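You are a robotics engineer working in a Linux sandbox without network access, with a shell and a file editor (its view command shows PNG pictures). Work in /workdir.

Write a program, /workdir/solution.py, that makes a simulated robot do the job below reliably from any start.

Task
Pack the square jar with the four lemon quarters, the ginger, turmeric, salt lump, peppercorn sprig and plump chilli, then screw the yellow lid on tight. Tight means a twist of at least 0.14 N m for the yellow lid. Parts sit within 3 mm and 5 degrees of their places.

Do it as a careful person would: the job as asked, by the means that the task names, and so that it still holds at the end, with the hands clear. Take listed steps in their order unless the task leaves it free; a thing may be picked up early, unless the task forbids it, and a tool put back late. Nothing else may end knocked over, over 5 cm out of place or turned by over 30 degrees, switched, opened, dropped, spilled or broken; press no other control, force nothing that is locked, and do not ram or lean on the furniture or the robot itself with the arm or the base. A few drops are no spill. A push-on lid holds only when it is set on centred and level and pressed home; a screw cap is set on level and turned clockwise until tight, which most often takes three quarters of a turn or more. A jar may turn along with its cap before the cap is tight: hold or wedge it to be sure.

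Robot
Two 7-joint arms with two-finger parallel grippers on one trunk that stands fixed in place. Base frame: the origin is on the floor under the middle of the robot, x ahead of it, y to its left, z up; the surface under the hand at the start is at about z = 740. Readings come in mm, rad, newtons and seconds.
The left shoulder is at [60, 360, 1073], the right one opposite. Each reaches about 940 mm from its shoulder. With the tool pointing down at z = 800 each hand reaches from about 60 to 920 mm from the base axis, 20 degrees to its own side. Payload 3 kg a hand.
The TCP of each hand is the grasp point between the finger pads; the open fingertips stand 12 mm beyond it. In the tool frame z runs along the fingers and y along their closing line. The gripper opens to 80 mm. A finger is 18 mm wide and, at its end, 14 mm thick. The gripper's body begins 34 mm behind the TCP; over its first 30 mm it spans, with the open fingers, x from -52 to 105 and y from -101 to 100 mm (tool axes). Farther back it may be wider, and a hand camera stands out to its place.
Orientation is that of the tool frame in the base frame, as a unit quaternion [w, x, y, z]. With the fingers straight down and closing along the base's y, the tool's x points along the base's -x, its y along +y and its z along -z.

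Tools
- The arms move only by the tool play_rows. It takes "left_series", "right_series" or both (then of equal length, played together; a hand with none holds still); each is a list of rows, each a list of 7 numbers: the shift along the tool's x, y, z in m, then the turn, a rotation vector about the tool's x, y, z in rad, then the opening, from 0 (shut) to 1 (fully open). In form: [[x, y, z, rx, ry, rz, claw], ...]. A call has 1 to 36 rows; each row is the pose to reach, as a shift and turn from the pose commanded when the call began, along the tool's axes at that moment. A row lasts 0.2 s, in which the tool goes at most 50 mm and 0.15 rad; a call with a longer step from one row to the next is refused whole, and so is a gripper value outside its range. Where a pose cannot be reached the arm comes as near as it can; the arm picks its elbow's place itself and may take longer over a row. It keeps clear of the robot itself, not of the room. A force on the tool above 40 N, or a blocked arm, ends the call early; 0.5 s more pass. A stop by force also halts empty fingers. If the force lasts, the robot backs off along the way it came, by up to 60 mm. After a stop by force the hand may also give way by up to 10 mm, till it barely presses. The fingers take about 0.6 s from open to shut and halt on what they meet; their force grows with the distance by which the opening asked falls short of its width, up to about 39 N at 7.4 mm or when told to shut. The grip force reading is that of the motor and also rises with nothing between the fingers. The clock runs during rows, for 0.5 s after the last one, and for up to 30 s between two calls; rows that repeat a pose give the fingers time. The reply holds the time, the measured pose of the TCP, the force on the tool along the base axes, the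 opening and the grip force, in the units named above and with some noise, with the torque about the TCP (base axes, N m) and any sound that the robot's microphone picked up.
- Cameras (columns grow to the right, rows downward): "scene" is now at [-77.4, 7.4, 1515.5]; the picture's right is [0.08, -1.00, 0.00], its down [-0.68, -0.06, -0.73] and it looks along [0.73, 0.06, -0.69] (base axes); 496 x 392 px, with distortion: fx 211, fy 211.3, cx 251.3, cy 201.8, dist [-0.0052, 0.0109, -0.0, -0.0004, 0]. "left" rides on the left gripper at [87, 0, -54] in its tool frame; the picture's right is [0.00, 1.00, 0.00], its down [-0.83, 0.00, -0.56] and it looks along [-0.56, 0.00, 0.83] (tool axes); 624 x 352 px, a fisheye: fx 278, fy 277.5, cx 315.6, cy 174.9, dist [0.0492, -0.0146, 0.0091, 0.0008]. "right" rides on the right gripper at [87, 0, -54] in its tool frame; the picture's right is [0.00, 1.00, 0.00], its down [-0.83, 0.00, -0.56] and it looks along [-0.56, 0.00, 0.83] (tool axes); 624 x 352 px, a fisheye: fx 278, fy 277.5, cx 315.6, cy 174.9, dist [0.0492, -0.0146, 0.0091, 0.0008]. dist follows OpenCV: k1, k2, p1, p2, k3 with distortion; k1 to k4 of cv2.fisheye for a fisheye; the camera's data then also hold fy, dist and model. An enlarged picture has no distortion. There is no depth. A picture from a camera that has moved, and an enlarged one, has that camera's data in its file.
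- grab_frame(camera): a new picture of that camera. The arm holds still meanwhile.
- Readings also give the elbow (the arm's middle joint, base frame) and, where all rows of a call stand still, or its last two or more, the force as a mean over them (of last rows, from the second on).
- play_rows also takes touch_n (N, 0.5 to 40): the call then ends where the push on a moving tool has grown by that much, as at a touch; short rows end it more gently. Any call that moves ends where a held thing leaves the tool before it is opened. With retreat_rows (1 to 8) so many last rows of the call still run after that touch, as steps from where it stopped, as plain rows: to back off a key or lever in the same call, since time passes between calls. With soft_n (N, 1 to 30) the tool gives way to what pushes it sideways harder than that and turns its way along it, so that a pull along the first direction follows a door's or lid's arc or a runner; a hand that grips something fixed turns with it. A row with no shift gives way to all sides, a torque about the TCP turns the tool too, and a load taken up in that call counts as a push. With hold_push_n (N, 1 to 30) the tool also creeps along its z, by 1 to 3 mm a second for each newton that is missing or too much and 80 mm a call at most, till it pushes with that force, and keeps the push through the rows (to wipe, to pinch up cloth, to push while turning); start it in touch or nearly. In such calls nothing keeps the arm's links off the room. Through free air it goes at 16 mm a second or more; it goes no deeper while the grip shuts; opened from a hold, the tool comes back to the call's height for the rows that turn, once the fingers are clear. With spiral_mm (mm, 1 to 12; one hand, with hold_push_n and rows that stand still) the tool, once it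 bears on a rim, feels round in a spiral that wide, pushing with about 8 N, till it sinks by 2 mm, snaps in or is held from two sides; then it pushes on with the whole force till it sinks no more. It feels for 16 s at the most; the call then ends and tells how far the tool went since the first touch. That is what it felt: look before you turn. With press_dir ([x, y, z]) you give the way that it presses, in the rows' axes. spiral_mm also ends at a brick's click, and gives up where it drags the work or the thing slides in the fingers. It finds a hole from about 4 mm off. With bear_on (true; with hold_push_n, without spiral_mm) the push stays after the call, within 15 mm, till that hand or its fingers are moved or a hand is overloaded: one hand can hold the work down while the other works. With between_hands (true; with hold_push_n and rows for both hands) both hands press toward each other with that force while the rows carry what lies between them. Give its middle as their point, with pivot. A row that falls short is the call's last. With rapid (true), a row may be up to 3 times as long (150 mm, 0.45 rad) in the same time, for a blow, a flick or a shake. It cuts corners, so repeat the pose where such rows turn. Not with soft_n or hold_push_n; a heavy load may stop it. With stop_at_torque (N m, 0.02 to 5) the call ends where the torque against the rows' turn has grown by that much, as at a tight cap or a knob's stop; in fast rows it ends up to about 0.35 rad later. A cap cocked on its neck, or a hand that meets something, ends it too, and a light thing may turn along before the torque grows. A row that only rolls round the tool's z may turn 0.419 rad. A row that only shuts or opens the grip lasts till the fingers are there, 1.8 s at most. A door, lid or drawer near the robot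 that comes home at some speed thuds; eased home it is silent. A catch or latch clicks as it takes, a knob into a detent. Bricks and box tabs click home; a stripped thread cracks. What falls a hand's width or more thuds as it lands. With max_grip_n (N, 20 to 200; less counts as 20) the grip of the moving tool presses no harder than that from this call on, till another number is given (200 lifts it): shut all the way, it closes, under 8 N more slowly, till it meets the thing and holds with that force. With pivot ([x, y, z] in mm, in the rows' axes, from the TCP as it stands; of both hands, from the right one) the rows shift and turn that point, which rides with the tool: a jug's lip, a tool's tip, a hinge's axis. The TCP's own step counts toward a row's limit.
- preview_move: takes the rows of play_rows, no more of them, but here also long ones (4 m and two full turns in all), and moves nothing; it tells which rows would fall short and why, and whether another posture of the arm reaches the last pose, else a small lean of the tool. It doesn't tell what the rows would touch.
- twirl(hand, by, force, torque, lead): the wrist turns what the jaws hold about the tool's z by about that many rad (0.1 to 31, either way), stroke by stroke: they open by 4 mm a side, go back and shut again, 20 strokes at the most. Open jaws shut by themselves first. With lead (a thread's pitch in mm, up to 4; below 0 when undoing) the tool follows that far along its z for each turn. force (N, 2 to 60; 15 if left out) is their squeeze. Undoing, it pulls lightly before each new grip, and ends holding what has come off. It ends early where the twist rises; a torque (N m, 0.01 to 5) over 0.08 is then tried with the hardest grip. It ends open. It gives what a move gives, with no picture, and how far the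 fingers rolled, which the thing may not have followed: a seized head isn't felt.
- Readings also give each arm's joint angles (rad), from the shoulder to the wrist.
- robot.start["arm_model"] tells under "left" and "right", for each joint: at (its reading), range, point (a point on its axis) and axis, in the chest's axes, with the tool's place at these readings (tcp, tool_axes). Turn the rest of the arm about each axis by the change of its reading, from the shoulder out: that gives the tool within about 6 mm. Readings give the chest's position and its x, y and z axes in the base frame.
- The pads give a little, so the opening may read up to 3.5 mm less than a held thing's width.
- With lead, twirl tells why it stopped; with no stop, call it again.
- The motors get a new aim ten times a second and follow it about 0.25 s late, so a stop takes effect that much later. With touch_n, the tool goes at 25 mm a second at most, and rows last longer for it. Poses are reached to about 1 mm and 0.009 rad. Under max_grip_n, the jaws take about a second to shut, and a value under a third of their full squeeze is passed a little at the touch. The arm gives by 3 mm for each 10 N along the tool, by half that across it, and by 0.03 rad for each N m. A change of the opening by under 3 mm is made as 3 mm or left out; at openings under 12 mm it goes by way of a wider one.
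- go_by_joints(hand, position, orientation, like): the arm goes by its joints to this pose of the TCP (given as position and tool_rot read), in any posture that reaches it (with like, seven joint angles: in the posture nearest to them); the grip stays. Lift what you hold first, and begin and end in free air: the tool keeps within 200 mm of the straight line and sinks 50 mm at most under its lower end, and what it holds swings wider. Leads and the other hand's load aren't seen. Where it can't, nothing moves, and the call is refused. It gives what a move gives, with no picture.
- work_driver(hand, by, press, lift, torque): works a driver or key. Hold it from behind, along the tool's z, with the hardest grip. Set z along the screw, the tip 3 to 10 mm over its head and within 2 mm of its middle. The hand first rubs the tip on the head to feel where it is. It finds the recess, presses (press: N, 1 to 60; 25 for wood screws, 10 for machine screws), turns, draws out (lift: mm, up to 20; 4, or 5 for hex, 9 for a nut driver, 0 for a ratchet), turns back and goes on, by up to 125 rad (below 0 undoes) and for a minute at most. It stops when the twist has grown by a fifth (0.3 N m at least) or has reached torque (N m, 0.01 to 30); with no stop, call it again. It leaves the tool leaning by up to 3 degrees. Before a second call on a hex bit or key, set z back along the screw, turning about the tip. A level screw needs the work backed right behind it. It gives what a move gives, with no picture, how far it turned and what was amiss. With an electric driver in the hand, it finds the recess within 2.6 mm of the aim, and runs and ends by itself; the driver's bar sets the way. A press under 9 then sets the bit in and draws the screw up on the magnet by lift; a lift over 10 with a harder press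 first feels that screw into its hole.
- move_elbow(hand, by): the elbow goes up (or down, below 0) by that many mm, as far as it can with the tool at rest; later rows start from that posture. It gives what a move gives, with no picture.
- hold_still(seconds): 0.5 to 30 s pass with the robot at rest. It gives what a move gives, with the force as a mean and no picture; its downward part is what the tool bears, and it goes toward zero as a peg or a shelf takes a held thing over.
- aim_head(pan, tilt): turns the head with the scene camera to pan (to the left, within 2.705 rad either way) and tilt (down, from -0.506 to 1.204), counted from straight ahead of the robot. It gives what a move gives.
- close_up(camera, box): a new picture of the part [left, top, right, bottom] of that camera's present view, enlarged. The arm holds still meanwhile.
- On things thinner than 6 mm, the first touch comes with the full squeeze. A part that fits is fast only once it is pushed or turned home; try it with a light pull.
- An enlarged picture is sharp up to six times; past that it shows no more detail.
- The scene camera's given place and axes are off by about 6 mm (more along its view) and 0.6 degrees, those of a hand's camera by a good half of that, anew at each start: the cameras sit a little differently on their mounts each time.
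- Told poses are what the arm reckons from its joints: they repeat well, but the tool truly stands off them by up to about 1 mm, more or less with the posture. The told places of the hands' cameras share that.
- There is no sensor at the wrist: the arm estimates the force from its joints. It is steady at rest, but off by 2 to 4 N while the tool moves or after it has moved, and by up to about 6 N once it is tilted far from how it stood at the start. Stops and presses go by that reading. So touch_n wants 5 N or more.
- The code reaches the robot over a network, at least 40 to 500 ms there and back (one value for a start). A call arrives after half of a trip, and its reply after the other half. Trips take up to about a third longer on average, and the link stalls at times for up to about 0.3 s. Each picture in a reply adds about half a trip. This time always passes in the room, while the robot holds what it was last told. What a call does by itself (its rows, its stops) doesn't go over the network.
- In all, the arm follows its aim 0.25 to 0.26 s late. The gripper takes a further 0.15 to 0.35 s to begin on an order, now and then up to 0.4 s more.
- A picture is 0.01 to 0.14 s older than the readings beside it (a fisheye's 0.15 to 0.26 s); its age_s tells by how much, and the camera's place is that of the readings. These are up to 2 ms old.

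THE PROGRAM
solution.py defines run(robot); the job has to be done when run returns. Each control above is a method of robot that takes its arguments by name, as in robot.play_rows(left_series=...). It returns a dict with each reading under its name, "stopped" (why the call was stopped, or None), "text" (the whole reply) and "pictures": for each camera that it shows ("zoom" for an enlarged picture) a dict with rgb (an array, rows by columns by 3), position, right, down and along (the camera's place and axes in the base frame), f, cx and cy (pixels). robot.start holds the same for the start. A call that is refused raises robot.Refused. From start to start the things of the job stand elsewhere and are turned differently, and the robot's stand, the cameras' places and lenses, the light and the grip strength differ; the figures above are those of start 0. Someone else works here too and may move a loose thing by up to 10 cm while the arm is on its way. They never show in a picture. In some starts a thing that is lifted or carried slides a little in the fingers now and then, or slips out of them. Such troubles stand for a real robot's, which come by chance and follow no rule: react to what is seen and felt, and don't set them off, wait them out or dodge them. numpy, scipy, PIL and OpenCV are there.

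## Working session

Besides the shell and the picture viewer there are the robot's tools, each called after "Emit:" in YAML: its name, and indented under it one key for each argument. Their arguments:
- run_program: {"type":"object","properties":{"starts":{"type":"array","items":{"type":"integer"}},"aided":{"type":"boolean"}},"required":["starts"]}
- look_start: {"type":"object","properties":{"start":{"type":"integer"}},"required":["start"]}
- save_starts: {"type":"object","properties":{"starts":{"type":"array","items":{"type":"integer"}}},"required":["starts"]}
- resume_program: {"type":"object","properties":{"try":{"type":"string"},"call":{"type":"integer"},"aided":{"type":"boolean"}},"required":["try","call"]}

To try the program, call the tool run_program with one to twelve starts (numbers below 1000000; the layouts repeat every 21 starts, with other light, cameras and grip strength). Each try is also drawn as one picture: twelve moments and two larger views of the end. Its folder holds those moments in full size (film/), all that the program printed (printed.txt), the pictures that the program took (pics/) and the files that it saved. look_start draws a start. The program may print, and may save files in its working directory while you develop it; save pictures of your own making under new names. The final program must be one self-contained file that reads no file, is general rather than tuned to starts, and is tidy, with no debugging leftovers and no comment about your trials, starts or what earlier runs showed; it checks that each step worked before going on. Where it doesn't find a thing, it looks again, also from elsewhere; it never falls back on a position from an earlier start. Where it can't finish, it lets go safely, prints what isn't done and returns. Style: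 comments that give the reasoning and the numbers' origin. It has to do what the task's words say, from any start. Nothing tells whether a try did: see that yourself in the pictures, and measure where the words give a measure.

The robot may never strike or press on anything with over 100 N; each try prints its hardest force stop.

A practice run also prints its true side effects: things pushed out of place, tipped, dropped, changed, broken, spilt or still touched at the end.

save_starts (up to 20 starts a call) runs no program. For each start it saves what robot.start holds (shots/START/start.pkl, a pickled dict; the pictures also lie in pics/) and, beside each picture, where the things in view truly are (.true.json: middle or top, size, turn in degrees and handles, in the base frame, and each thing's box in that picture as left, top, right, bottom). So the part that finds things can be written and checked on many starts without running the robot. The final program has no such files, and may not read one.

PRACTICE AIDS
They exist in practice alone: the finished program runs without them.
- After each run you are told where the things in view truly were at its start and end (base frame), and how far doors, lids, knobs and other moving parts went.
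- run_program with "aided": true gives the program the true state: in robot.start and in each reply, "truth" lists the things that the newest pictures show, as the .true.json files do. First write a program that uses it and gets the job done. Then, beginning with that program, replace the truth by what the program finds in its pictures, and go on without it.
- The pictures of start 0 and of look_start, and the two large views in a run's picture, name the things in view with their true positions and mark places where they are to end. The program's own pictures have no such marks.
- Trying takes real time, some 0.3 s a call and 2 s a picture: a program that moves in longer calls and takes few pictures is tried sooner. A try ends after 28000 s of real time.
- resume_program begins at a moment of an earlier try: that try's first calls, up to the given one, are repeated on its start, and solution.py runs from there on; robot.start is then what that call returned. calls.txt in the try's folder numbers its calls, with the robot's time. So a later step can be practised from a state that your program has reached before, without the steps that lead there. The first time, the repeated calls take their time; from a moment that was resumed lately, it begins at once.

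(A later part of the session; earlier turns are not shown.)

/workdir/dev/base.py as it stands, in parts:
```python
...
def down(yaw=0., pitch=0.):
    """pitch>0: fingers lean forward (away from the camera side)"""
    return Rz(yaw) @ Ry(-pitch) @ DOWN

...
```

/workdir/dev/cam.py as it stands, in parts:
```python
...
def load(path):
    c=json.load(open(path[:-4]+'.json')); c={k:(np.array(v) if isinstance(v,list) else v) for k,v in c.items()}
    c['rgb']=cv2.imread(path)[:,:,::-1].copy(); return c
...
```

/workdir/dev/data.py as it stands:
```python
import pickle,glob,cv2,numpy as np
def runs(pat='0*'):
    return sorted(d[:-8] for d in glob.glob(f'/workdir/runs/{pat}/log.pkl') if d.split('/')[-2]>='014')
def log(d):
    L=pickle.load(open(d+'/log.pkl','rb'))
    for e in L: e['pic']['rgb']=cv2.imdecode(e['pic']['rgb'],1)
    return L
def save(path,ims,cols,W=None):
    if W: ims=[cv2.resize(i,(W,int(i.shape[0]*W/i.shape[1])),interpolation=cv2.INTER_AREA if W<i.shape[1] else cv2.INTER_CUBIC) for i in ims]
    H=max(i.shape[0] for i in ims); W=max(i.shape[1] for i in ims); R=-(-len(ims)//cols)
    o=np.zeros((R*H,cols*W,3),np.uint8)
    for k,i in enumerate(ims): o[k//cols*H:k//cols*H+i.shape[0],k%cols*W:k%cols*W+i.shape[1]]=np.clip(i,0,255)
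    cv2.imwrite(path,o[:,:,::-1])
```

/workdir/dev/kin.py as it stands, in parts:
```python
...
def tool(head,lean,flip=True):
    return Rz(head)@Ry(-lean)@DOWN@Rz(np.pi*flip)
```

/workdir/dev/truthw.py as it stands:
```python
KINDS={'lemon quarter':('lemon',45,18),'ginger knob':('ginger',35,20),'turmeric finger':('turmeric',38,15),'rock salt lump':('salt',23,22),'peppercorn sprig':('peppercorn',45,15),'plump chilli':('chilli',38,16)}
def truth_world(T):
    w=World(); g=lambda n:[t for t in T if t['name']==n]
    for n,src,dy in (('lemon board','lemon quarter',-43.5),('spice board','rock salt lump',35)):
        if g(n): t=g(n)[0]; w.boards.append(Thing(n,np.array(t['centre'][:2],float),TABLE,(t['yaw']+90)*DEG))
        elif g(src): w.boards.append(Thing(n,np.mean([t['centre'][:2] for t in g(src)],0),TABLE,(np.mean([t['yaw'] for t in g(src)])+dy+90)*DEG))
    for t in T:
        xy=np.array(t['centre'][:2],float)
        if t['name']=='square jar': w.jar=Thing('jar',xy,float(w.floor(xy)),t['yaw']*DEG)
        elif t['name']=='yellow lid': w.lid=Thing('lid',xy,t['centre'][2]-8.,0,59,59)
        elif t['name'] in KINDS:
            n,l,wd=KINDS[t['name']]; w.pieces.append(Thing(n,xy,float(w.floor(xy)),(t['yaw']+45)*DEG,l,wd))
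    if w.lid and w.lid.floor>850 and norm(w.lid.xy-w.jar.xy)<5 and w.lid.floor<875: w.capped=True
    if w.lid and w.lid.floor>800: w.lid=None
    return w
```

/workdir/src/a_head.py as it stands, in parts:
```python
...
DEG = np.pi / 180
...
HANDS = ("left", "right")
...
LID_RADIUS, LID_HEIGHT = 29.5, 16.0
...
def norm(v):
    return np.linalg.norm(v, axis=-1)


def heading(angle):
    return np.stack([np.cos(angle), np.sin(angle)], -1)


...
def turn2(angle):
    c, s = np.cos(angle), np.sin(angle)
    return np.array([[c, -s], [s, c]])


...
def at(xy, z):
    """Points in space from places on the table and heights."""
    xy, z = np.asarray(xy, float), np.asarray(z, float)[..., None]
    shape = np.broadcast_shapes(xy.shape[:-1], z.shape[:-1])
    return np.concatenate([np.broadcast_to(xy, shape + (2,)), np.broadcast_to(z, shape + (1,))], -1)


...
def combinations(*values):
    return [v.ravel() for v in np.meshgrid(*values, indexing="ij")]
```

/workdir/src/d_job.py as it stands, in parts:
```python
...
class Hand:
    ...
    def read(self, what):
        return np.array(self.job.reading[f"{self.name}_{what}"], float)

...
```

View /tmp/m.png

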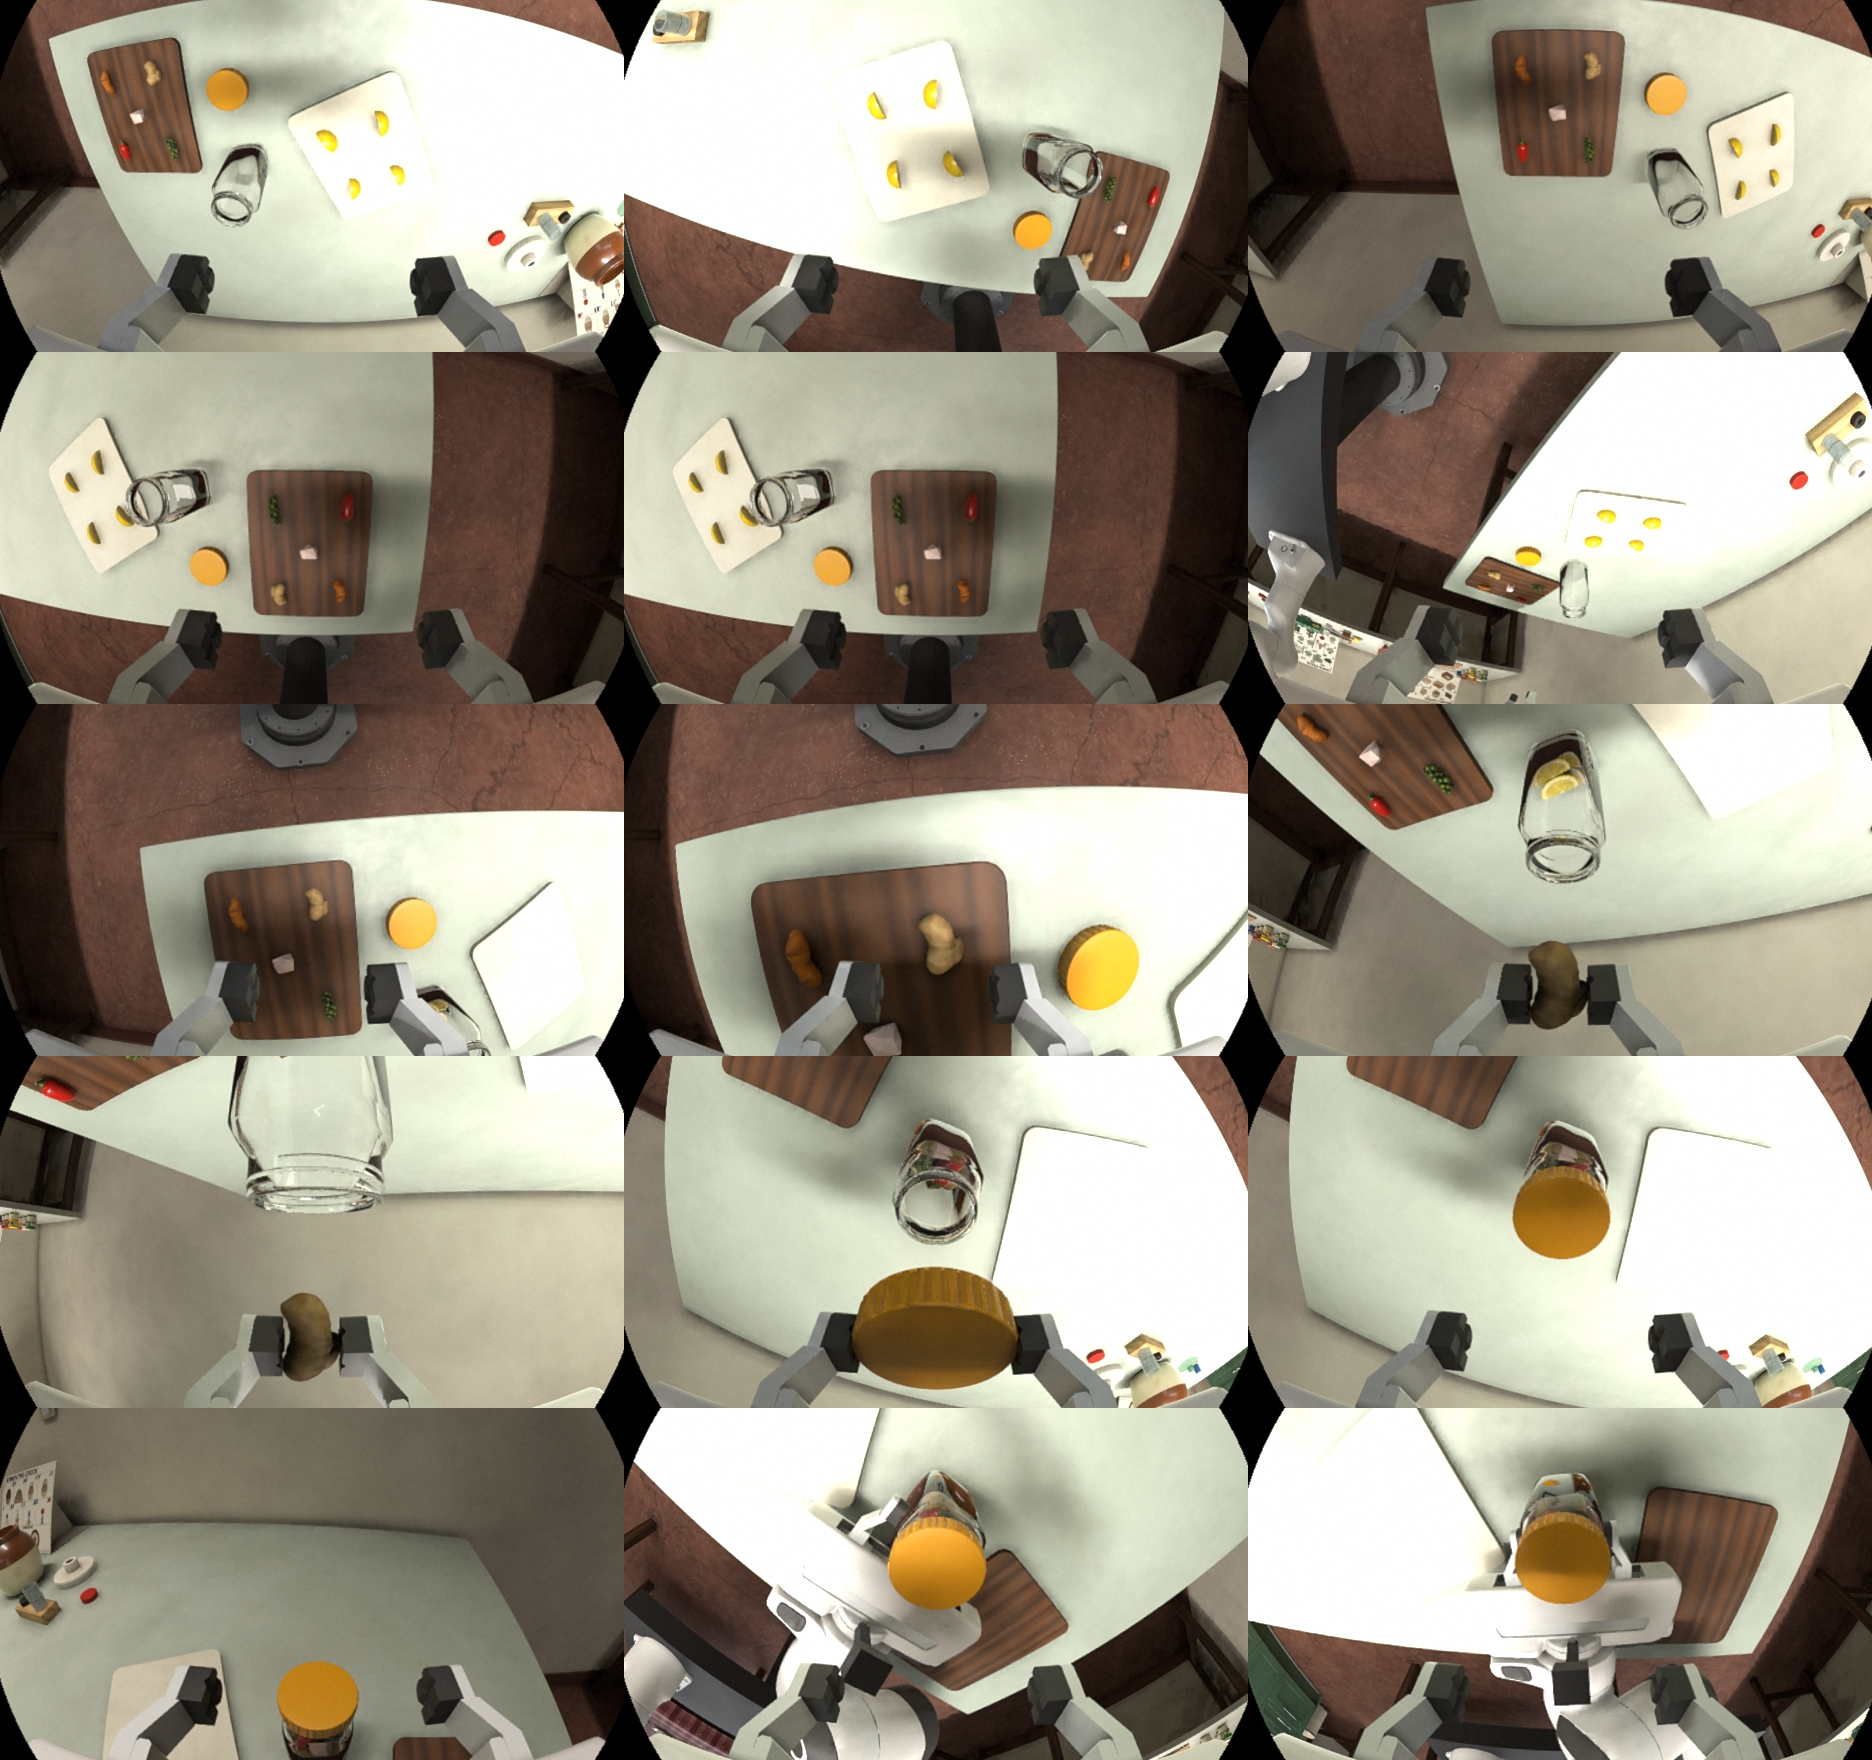

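```bash
cd /workdir && cat > src/b_vision.py <<'E'


# ---------------------------------------------------------------- seeing

class View:
    """A picture from a hand's camera, to be read at points in space."""

    def __init__(self, picture, tcp, tool, opening, shift):
        self.picture, self.tcp, self.tool, self.opening = picture, tcp, tool, opening
        self.axes = np.array([picture[key] for key in ("right", "down", "along")])
        self.position = picture["position"] + tool @ shift
        # In logarithms a shadow shifts all three colours alike; 12 keeps the grain down.
        self.logs = np.log(picture["rgb"].astype(np.float32) + 12)

    def project(self, points):
        x, y, z = np.moveaxis((points - self.position) @ self.axes.T, -1, 0)
        camera, radius = self.picture, np.hypot(x, y) + 1e-9
        angle = np.arctan2(radius, z)
        scale = angle * np.polyval([*camera["dist"][::-1], 1], angle ** 2) / radius
        return np.stack([camera["cx"] + camera["f"] * x * scale, camera["cy"] + camera["fy"] * y * scale], -1)

    def sample(self, points, image):
        pixels = np.moveaxis(self.project(points), -1, 0)[::-1]
        layers = np.moveaxis(np.atleast_3d(image), -1, 0)
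        values = np.stack([ndimage.map_coordinates(layer, pixels, order=1, mode="nearest") for layer in layers], -1)
        return values if image.ndim == 3 else values[..., 0]


def polish(score, start, size):
    """The nearest maximum of a score."""
    simplex = start + np.vstack([np.zeros(len(start)), np.diag(np.broadcast_to(size, len(start)))])
    found = optimize.minimize(lambda x: -score(x), start, method="Nelder-Mead",
                              options={"initial_simplex": simplex, "xatol": 0.02, "fatol": 1.0})
    return found.x, -found.fun


PAD = np.array([[9.0, 9.0, 12.0], [9.0, 9.0, -7.0], [-9.0, 9.0, -7.0]])


def camera_shift(view):
    """How far a camera sits from its told place, from where it sees its own fingers."""
    edge = np.vstack([np.linspace(a, b, 21)[2:-2] for a, b in zip(PAD, PAD[1:])]) + [0, view.opening / 2, 0]
    edge = np.vstack([edge, edge * [1, -1, 1]])
    outward = np.sign(edge) * [0, 1, 0]
    grey = view.logs.mean(-1)

    def contrast(shifts, reach):
        points = edge - shifts[..., None, :]
        finger, pad = (view.sample(view.tcp + (points + side * outward) @ view.tool.T, grey) for side in (reach, -reach))
        return np.minimum(finger - pad, 0.8).mean(-1)

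    shifts = np.stack(combinations(*[np.arange(-8, 8.1, 0.8)] * 3), -1)
    return polish(lambda shift: contrast(shift, 0.4), shifts[contrast(shifts, 0.8).argmax()], 0.4)
E
cat >> dev/data.py <<'E'
exec(open('/workdir/src/a_head.py').read()+open('/workdir/src/b_vision.py').read()+open('/workdir/dev/truthw.py').read(),globals())
np.set_printoptions(precision=2,suppress=True,linewidth=170)
def mkview(pic,r,h,shift=np.zeros(3)):
    return View(pic,np.array(r[h+'_position']),Rotation.from_quat(r[h+'_tool_rot'],scalar_first=True).as_matrix(),r[h+'_gripper_width'],shift)
def view(e,shift=np.zeros(3)): return mkview(e['pic'],e['reading'],e['cam'],shift)
def start(s): return pickle.load(open(f'/workdir/shots/{s}/start.pkl','rb'))
E
python3 - <<'E'
import sys; sys.path.insert(0,'dev')
from data import *
ims=[]
for d in runs():
    L=log(d); s=int(d.split('start')[1]); S=start(s)
    for h in HANDS:
        vs=[mkview(S['pictures'][h],S,h)]+[view(e) for e in L[:8] if e['cam']==h and e['kind']!='zoom']
        r=[camera_shift(v) for v in vs]
        print(s,h,*['%s %.2f'%x for x in r])
        if len(ims)<4:
            v=vs[1]; im=cv2.resize(v.picture['rgb'],None,fx=4,fy=4,interpolation=cv2.INTER_CUBIC)
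            for sg in(1,-1):
                P=(PAD+[0,40,0])*[1,sg,1]-r[1][0]; uv=(v.project(v.tcp+P@v.tool.T)+.5)*4-.5
                cv2.polylines(im,[np.int32(uv*16)],False,(255,0,0),1,cv2.LINE_AA,4)
            ims.append(np.hstack([im[940:1340,580:980],im[940:1340,1560:1960]]))
save('/tmp/m.png',ims,2)
E
```

```text
0 left [ 3.6   2.67 -1.29] 0.71 [ 3.53  2.73 -1.63] 0.69 [ 2.9   3.08 -1.02] 0.62
0 right [ 3.07 -1.21 -4.14] 0.70 [ 3.   -1.1  -4.15] 0.69 [ 1.35 -3.09 -4.43] 0.63
1 left [ 1.74  0.95 -4.52] 0.62 [ 1.61  0.91 -4.49] 0.59 [-0.13  1.25 -4.88] 0.56
1 right [ 3.31  5.46 -9.54] 0.66 [ 3.51  5.46 -9.88] 0.65 [-1.94  4.87 -7.97] 0.35
11 left [ 1.29 -0.95 -1.53] 0.60 [ 1.36 -0.56 -1.41] 0.62 [ 1.87  0.03 -1.31] 0.53
11 right [ 1.96 -2.78 -2.35] 0.68 [ 1.45 -2.77 -2.6 ] 0.67 [ 0.41  0.26 -2.79] 0.59
16 left [-0.3   0.63 -5.93] 0.69 [-0.76  0.47 -5.71] 0.67 [-0.28 -0.1  -6.36] 0.61
16 right [-6.29 -1.21  0.4 ] 0.63 [-6.15 -1.63  0.2 ] 0.62 [-4.05 -1.13  0.7 ] 0.53
2 left [-3.29 -2.76  2.55] 0.64 [-3.79 -2.79  3.05] 0.62 [-2.81 -4.35  2.15] 0.54
2 right [ 1.71  2.14 -1.01] 0.53 [ 1.8   2.12 -1.58] 0.54 [ 4.79  2.46 -1.14] 0.48
3 left [-0.77 -1.04 -4.09] 0.68 [-0.92 -1.08 -3.74] 0.68 [-0.34 -2.48 -3.87] 0.56
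3 right [-8.07  1.17  3.8 ] 0.64 [-8.08  1.13  4.14] 0.65 [-4.87  0.91  4.31] 0.54
4 left [-5.24  0.72  2.18] 0.67 [-4.61  1.32  2.69] 0.66 [-4.45  1.59  2.73] 0.57
4 right [ 1.66 -0.51  2.46] 0.65 [ 1.38 -0.02  2.7 ] 0.66 [1.18 2.91 2.66] 0.57
5 left [ 0.56 -0.21 -2.69] 0.74 [ 0.88 -0.42 -2.92] 0.69 [ 1.34  0.76 -2.64] 0.62
5 right [ 6.27 -2.13 -4.42] 0.64 [ 6.07 -1.93 -3.65] 0.63 [ 6.29  0.25 -4.56] 0.56
7 left [ 0.56  1.88 -0.69] 0.67 [ 0.58  2.09 -0.71] 0.67 [ 1.1   1.42 -1.15] 0.59
7 right [ 1.04 -2.04 -0.67] 0.68 [ 0.84 -2.07 -0.95] 0.67 [ 2.06 -1.19 -0.65] 0.58
8 left [-1.09  0.36  3.51] 0.71 [-0.99  0.83  3.51] 0.69 [-0.85 -0.64  3.38] 0.58
8 right [ 0.33  5.89 -7.84] 0.68 [ 0.33  6.05 -7.71] 0.66 [ 2.49  3.72 -6.98] 0.59
```

View /tmp/m.png

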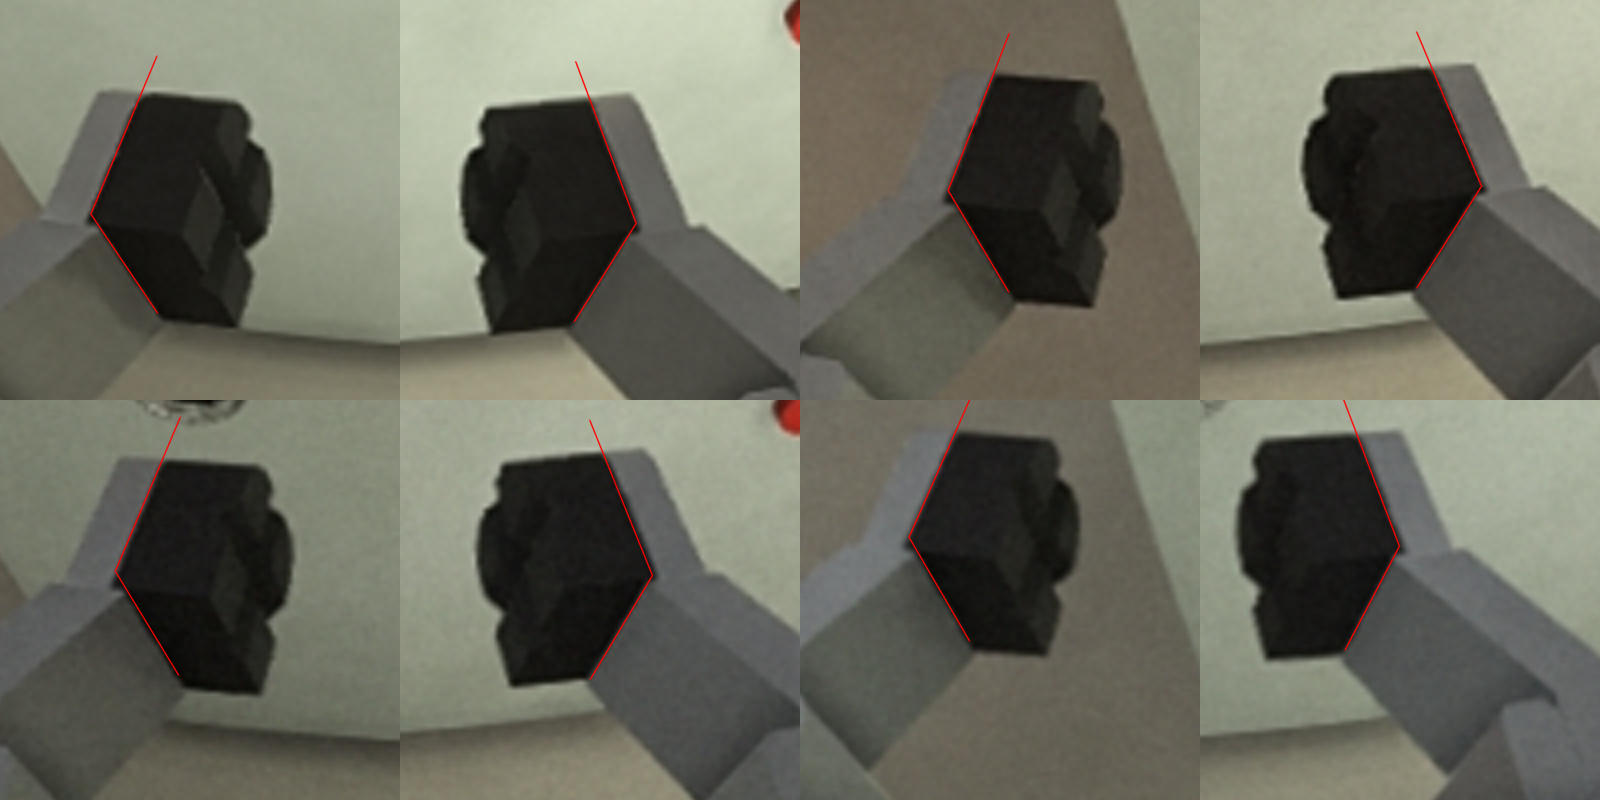

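```bash
cd /workdir && python3 - <<'E'
import sys; sys.path.insert(0,'dev')
from data import *
for d in runs()[:2]:
    L=log(d)
    for e in [e for e in L if e['cam']=='right' and e['kind']!='zoom'][:12]:
        v=view(e); M=v.axes@v.tool
        print(e['tags'][1],e['station'],v.tool.T@(v.position-v.tcp),np.round(M.ravel(),3).tolist(),v.opening)
E
```

```text
run front [ 85.71  -1.31 -53.13] [0.003, 1.0, -0.001, -0.827, 0.002, -0.563, -0.563, 0.002, 0.827] 79.9
run over [ 87.37   1.21 -52.82] [-0.001, 1.0, 0.001, -0.827, 0.0, -0.563, -0.563, -0.002, 0.827] 79.9
survey over [ 87.27   1.31 -52.85] [-0.001, 1.0, 0.001, -0.827, 0.0, -0.563, -0.563, -0.002, 0.827] 79.9
survey wait [ 86.78  -1.73 -53.31] [0.001, 1.0, -0.001, -0.828, 0.001, -0.562, -0.562, 0.001, 0.828] 79.9
survey wait [ 86.71  -1.66 -53.29] [0.001, 1.0, -0.001, -0.828, 0.001, -0.562, -0.562, 0.001, 0.828] 79.9
survey wait [ 86.76  -1.59 -53.41] [0.001, 1.0, -0.001, -0.828, 0.001, -0.562, -0.562, 0.001, 0.828] 79.9
survey wait [ 86.92  -1.73 -53.35] [0.001, 1.0, -0.001, -0.828, 0.001, -0.562, -0.562, 0.001, 0.828] 79.9
fetch None [ 87.02   1.28 -52.8 ] [-0.001, 1.0, -0.0, -0.827, -0.0, -0.562, -0.562, -0.0, 0.827] 45.1
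fetch None [ 86.59   1.25 -53.16] [0.001, 1.0, 0.002, -0.827, 0.002, -0.562, -0.562, -0.001, 0.827] 45.1
drop_in None [ 86.93  -1.68 -52.95] [-0.001, 1.0, -0.001, -0.827, -0.001, -0.562, -0.562, 0.001, 0.827] 22.3
drop_in None [ 87.22  -1.45 -53.03] [0.001, 1.0, -0.001, -0.828, 0.0, -0.56, -0.56, 0.001, 0.828] 22.3
survey over [ 87.33   1.18 -52.67] [0.0, 1.0, 0.001, -0.826, 0.001, -0.563, -0.564, -0.001, 0.826] 38.4
run front [ 85.72  -1.36 -52.96] [0.001, 1.0, 0.0, -0.826, 0.001, -0.563, -0.563, 0.0, 0.826] 80.0
run over [ 87.3    1.11 -52.58] [0.002, 1.0, -0.001, -0.828, 0.001, -0.561, -0.561, 0.002, 0.828] 80.0
survey over [ 87.37   1.41 -52.76] [0.001, 1.0, -0.001, -0.828, -0.0, -0.561, -0.561, 0.001, 0.828] 80.0
survey wait [ 86.71  -1.4  -53.26] [-0.0, 1.0, 0.001, -0.828, 0.0, -0.561, -0.561, -0.001, 0.828] 80.0
survey wait [ 86.65  -1.47 -53.25] [-0.0, 1.0, 0.001, -0.828, 0.0, -0.561, -0.561, -0.001, 0.828] 80.0
survey wait [ 86.62  -1.47 -53.34] [-0.0, 1.0, 0.001, -0.828, 0.0, -0.561, -0.561, -0.001, 0.828] 80.0
survey wait [ 86.65  -1.72 -53.23] [0.002, 1.0, 0.001, -0.828, 0.002, -0.561, -0.561, 0.001, 0.828] 80.0
fetch None [ 87.36   0.98 -52.85] [0.001, 1.0, -0.001, -0.827, 0.001, -0.562, -0.562, 0.001, 0.827] 42.1
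fetch None [ 87.33   1.37 -52.53] [0.002, 1.0, -0.001, -0.827, 0.001, -0.562, -0.562, 0.001, 0.827] 42.1
drop_in None [ 86.69  -1.53 -52.98] [0.001, 1.0, -0.0, -0.827, 0.0, -0.563, -0.563, 0.001, 0.826] 21.2
drop_in None [ 86.56  -1.6  -53.15] [0.001, 1.0, 0.001, -0.828, 0.001, -0.561, -0.561, -0.0, 0.828] 21.2
survey over [ 87.42   1.33 -53.03] [0.001, 1.0, 0.0, -0.827, 0.001, -0.563, -0.563, 0.0, 0.827] 37.3
```

```bash
cd /workdir && python3 - <<'E'
s=open('src/b_vision.py').read()
s=s.replace("def __init__(self, picture, tcp, tool, opening, shift):","def __init__(self, picture, tcp, tool, opening, mount=None):")
s=s.replace('''        self.position = picture["position"] + tool @ shift
''','''        self.position = picture["position"] if mount is None else tcp + tool @ mount
''')
a=s.index("PAD = ")
s=s[:a]+'''PAD = np.array([[9.0, 9.0, 7.5], [9.0, 9.0, -7.0], [-9.0, 9.0, -7.0]])


def find_mount(view):
    """Where a camera sits in the tool's frame, from where it sees its own fingers."""
    edge = np.vstack([np.linspace(a, b, 21)[2:-2] for a, b in zip(PAD, PAD[1:])]) + [0, view.opening / 2, 0]
    edge = np.vstack([edge, edge * [1, -1, 1]])
    outward = np.sign(edge) * [0, 1, 0]
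    grey = view.logs.mean(-1)

    def contrast(shifts, reach):
        points = edge - shifts[..., None, :]
        finger, pad = (view.sample(view.tcp + (points + side * outward) @ view.tool.T, grey) for side in (reach, -reach))
        return np.minimum(finger - pad, 1.2).mean(-1)

    shifts = np.stack(combinations(*[np.arange(-12, 12.1, 1.0)] * 3), -1)
    shift, _ = polish(lambda shift: contrast(shift, 0.4), shifts[contrast(shifts, 0.9).argmax()], 0.4)
    return view.tool.T @ (view.position - view.tcp) + shift


def fit_lid(view, xy, floor):
    """The lid's middle from its outline: the far half of its top, the near half of its foot."""
    out = heading(np.arange(0, 360, 5) * DEG)
    yellow = view.logs[..., 0] + view.logs[..., 1] - 2 * view.logs[..., 2]

    def contrast(middle, reach):
        far = ((middle + LID_RADIUS * out - view.position[:2]) * out).sum(-1) > 0
        inner, outer = (view.sample(at(middle + (LID_RADIUS + side) * out, floor + LID_HEIGHT * far), yellow)
                        for side in (-reach, reach))
        return np.clip(inner - outer, 0, 3).mean()

    xy, _ = polish(lambda middle: contrast(middle, 4), xy, 3)
    return polish(lambda middle: contrast(middle, 1.5), xy, 1)
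'''
open('src/b_vision.py','w').write(s)
s=open('dev/data.py').read()
s=s.replace("shift=np.zeros(3)","shift=None")
s+='''
def mounts(d):
    S=start(int(d.split('start')[1])); return {h:find_mount(mkview(S['pictures'][h],S,h)) for h in HANDS}
def tr(e,name):
    t=[t for t in e['truth'] if t['name']==name]; return t[0] if t else None
def ortho(v,xy,z,half,res,img=None):
    g=np.arange(-half,half+res/2,res); G=np.stack(np.meshgrid(g,g,indexing='ij'),-1)
    return v.sample(at(xy+G,z),v.picture['rgb'].astype(np.float32) if img is None else img)
'''
open('dev/data.py','w').write(s)
E
python3 - <<'E'
import sys; sys.path.insert(0,'dev')
from data import *
ims=[]
for d in runs():
    L=log(d); s=int(d.split('start')[1]); M=mounts(d)
    for h in HANDS:
        print(s,h,M[h],*[find_mount(view(e))-M[h] for e in L[:8] if e['cam']==h and e['kind']!='zoom'])
    if s in (0,2,7,16):
        for i in [0,4,1]+[i for i,e in enumerate(L) if e['tags'][1]=='drop_in'][::8]+[i for i,e in enumerate(L) if e['tags'][1]=='set_lid'][:1]:
            e=L[i]; t=e['all']['square jar'][0]; im=ortho(view(e,M[e['cam']]),np.array(t['centre'][:2]),868,40,1/3).astype(np.uint8)
            for r in (21.5,26):
                for a in np.arange(0,360,15)*DEG: cv2.circle(im,tuple(np.int32(120+3*r*heading(a)+.5)),1,(255,0,0),-1)
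            ims.append(im)
save('/tmp/m.png',ims,7)
E
```

```text
0 left [ 89.47   2.97 -54.73] [-0.03  0.09  0.03] [ 0.07 -0.    0.24]
0 right [ 88.63  -2.26 -57.37] [ 0.02 -0.19  0.06] [-0.    0.31  0.12]
1 left [ 87.52   1.16 -58.16] [-0.03 -0.45  0.68] [-0.05 -0.35  0.25]
1 right [ 89.13   4.32 -62.87] [ 0.06 -0.24  0.05] [-0.13 -0.45 -0.09]
11 left [ 88.23  -0.55 -55.13] [0.1  0.2  0.06] [0.05 0.12 0.03]
11 right [ 87.68  -1.27 -55.78] [ 0.01 -0.07  0.09] [-0.07 -0.08  0.11]
16 left [ 86.28   0.14 -59.72] [-0.03  0.01 -0.02] [-0.15 -0.09 -0.1 ]
16 right [ 81.59  -1.15 -52.91] [ 0.   -0.39  0.03] [0.01 0.14 0.13]
2 left [ 83.58  -3.5  -51.09] [0.12 0.23 0.25] [-0.34 -0.15 -0.13]
2 right [ 89.87   2.1  -54.51] [ 0.09 -0.27  0.02] [-0.15  0.07 -0.13]
3 left [ 85.92  -1.49 -57.62] [ 0.04 -0.01  0.16] [-0.04 -0.08  0.22]
3 right [ 80.01   1.19 -49.59] [ 0.09 -0.2   0.1 ] [ 0.01 -0.14  0.09]
4 left [ 81.86   1.18 -51.18] [ 0.04 -0.03  0.06] [ 0.24 -0.27  0.34]
4 right [ 87.73   1.27 -50.71] [0.05 0.16 0.06] [ 0.19 -0.15  0.41]
5 left [ 87.52   0.09 -56.41] [ 0.13 -0.08  0.2 ] [ 0.06 -0.25  0.23]
5 right [ 92.62  -1.06 -57.41] [ 0.08 -0.08  0.12] [0.17 0.3  0.31]
7 left [ 87.27   1.82 -54.31] [ 0.03 -0.   -0.  ] [-0.13 -0.19 -0.17]
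7 right [ 88.11  -1.4  -53.98] [ 0.04 -0.34  0.07] [-0.15 -0.09 -0.12]
8 left [ 85.31   0.18 -50.  ] [-0.01 -0.03  0.01] [-0.05 -0.09  0.16]
8 right [ 87.64   4.66 -61.05] [ 0.05 -0.11  0.1 ] [ 0.01 -0.02  0.15]
```

View /tmp/m.png

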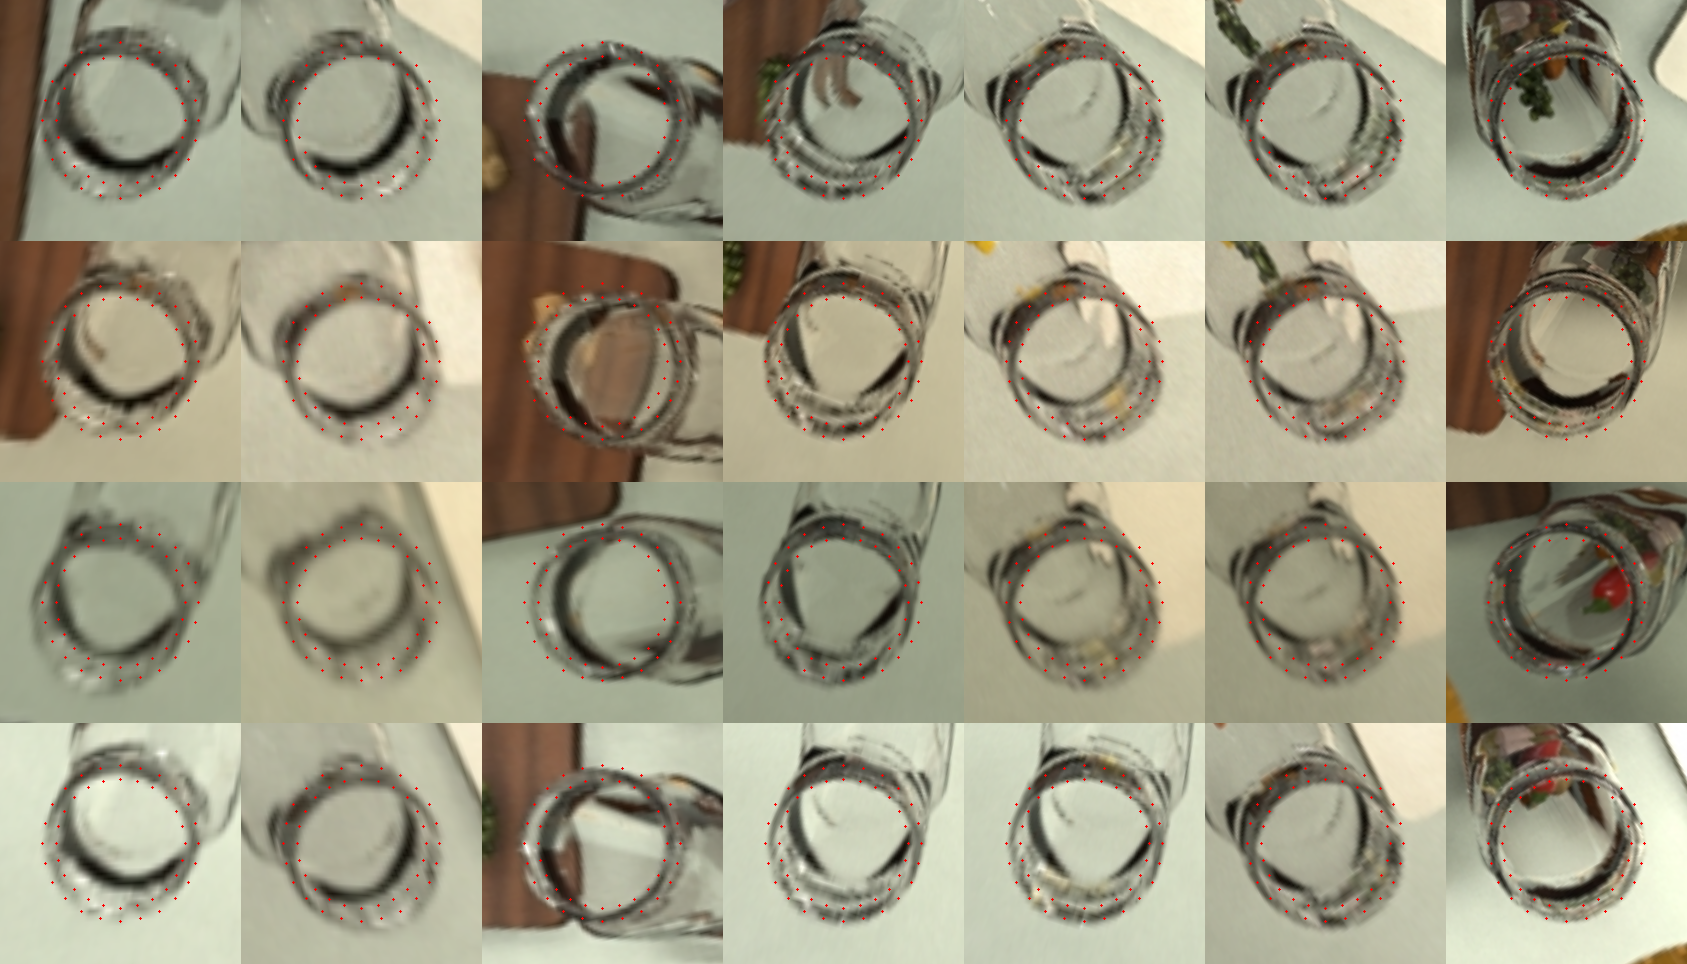

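```bash
cd /workdir && cat > dev/ba.py <<'E'
import sys; sys.path.insert(0,'/workdir/dev')
from data import *
def edge_points(v,xy,floor):
    out=heading(np.arange(0,360,6)*DEG); far=((xy+29.5*out-v.position[:2])*out).sum(-1)>0
    yel=v.logs[...,0]+v.logs[...,1]-2*v.logs[...,2]
    rs=np.arange(-4,4.01,.25)+29.5
    prof=v.sample(at(xy+rs[:,None,None]*out,floor+16*far),yel)
    a,b=prof[:4].mean(0),prof[-4:].mean(0); ok=a-b>1.0
    r=rs[0]+np.clip((prof-b)/(a-b+1e-9),0,1).sum(0)*.25-.125
    return v.project(at(xy+r[:,None]*out,floor+16*far))[ok],far[ok]
def rays(v,uv):
    c=v.picture; p=(uv-[c['cx'],c['cy']])/[c['f'],c['fy']]; rd=norm(p); th=rd.copy()
    for _ in range(8): th=rd/np.polyval([*c['dist'][::-1],1],th**2)
    return np.c_[p/rd[:,None]*np.sin(th)[:,None],np.cos(th)]@v.axes
res=[]
for d in runs():
    L=log(d); M=mounts(d)
    for h in HANDS:
        obs=[]; seen=set()
        for e in L:
            t=tr(e,'yellow lid')
            if e['cam']!=h or e['kind']=='zoom' or not t or t['centre'][2]>750 or e['station']=='wait': continue
            v=view(e,M[h]); xy=np.array(t['centre'][:2]); uv=v.project(at(xy,750)); key=tuple(np.round(v.position/20))
            if key in seen or not(70<uv[0]<550 and 35<uv[1]<215): continue
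            seen.add(key)
            m,sc=fit_lid(v,xy,740); uv,far=edge_points(v,m,740)
            if len(uv)<50: continue
            obs.append((v,rays(v,uv),far,xy,m))
        if len(obs)<3: continue
        def f(x,full=True):
            o=[]
            for v,R,far,xy,m in obs:
                pos=v.position+v.tool@x[:3]; R2=R@Rotation.from_rotvec(v.tool@x[3:6]*.01).as_matrix().T
                z=np.where(far,756,740); P=pos+R2*((z-pos[2])/R2[:,2])[:,None]
                o.append((norm(P[:,:2]-xy-x[6:8])-np.where(far,29.5+x[8],29.5+x[9]))*.3)
            return np.r_[np.concatenate(o),x[6:8]*2,x[3:6]*.5,x[:3]*.1]
        x=optimize.least_squares(f,np.zeros(10),loss='soft_l1',f_scale=.3).x
        err=np.array([m-xy for v,R,far,xy,m in obs])
        atT=x[:3]+np.cross(x[3:6]*.01,-M[h])
        print(d[-8:],h,len(obs),'raw rms',np.sqrt((err**2).mean(0)),'t',x[:3],'atTCP',atT,'rot deg',x[3:6]*.573,'xy',x[6:8],'r',x[8:],'rms %.2f'%(np.std(f(x))/.3))
        res.append(np.r_[atT,x[3:]])
res=np.array(res); print(res.mean(0),res.std(0))
E
python3 dev/ba.py
```

```text
4_start0 left 6 raw rms [1.21 1.13] t [ 0.83 -0.16  1.85] atTCP [ 0.8  -0.01  1.81] rot deg [-0.04 -0.03 -0.07] xy [-0.6  0.1] r [-0.97 -0.78] rms 0.42
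4_start1 left 5 raw rms [2.47 6.57] t [-1.37 -2.19  3.22] atTCP [-1.36 -0.69  3.27] rot deg [-0.83  0.02 -0.42] xy [-0.01  0.06] r [-1.23 -1.41] rms 0.52
_start11 left 4 raw rms [1.21 1.06] t [3.29 0.4  2.47] atTCP [2.82 0.   1.72] rot deg [ 0.   -0.48  0.26] xy [0.08 0.  ] r [-1.09 -1.02] rms 0.27
_start16 left 6 raw rms [1.33 1.97] t [0.27 0.2  2.95] atTCP [-0.23  0.15  2.24] rot deg [-0.3  -0.48  0.24] xy [-0.51  0.  ] r [-1.15 -0.98] rms 0.38
5_start2 left 3 raw rms [1.09 2.51] t [-1.57 -0.09  2.46] atTCP [-1.42  0.02  2.71] rot deg [-0.44  0.19  0.19] xy [0.02 0.01] r [-0.92 -1.36] rms 0.27
5_start3 left 7 raw rms [1.28 8.4 ] t [  7.93 -10.72  -1.66] atTCP [ 6.54 -7.49 -3.81] rot deg [-2.14 -1.4  -0.72] xy [ 1.41 -0.04] r [-0.25 -0.3 ] rms 4.08
5_start4 left 5 raw rms [0.58 0.96] t [-1.07 -0.01  1.41] atTCP [-1.03 -0.26  1.47] rot deg [0.23 0.04 0.03] xy [-0.02  0.08] r [-0.83 -1.21] rms 0.40
5_start4 right 3 raw rms [2.35 1.57] t [-0.25  0.87  2.5 ] atTCP [-0.15  0.7   2.67] rot deg [0.08 0.11 0.06] xy [-0.01  0.02] r [-1.05 -1.16] rms 0.31
5_start5 left 5 raw rms [0.85 0.92] t [1.06 0.61 1.67] atTCP [0.83 0.62 1.3 ] rot deg [ 0.04 -0.24 -0.03] xy [-0.09  0.14] r [-0.72 -0.99] rms 0.37
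5_start7 left 5 raw rms [0.98 0.42] t [-0.24  0.3   2.03] atTCP [-0.41  0.24  1.76] rot deg [ 0.22 -0.17 -0.1 ] xy [-0.11 -0.  ] r [-0.77 -1.03] rms 0.33
5_start8 left 4 raw rms [1.75 0.95] t [-1.12 -0.29  2.49] atTCP [-1.02  0.29  2.66] rot deg [ 0.07  0.11 -0.43] xy [-0.23 -0.18] r [-0.96 -1.32] rms 0.34
5_start8 right 3 raw rms [0.49 1.97] t [ 0.02 -1.82  2.52] atTCP [-0.34 -1.09  2.06] rot deg [-0.14 -0.31 -0.39] xy [-0.34  0.63] r [-0.83 -1.07] rms 0.51
[ 0.42 -0.63  1.65 -0.47 -0.38 -0.2  -0.03  0.07 -0.9  -1.05] [2.17 2.13 1.74 1.1  0.73 0.52 0.48 0.19 0.25 0.28]
```

```bash
cd /workdir && sed -i 's/^PAD = .*/PAD = np.array([[8.7, 9.0, 9.5], [8.7, 9.0, -5.0], [-9.3, 9.0, -5.0]])/' src/b_vision.py && sed -i 's/^LID_RADIUS, LID_HEIGHT = .*/LID_RADIUS, LID_HEIGHT = 28.6, 16.0/' src/a_head.py && python3 - <<'E'
import sys; sys.path.insert(0,'dev')
from data import *
ims=[]
for d in runs():
    L=log(d); s=int(d.split('start')[1]); M=mounts(d)
    if s in (0,2,7):
        sv=[i for i,e in enumerate(L) if e['station']=='over' and e['tags'][1]=='survey']
        for i in [0,4,1,5,sv[8]]+[i for i,e in enumerate(L) if e['tags'][1]=='drop_in'][16:17]+[i for i,e in enumerate(L) if e['tags'][1]=='set_lid'][:1]:
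            e=L[i]; t=e['all']['square jar'][0]; im=ortho(view(e,M[e['cam']]),np.array(t['centre'][:2]),741,60,1/2).astype(np.uint8)
            for k in range(4):
                for u in np.arange(-20,21,10): cv2.circle(im,tuple(np.int32(120+2*(turn2(t['yaw']*DEG+k*np.pi/2)@[29,u])[::-1]+.5)),1,(255,0,0),-1)
            ims.append(im)
save('/tmp/m.png',ims,7)
E
```

```text
(no output)
```

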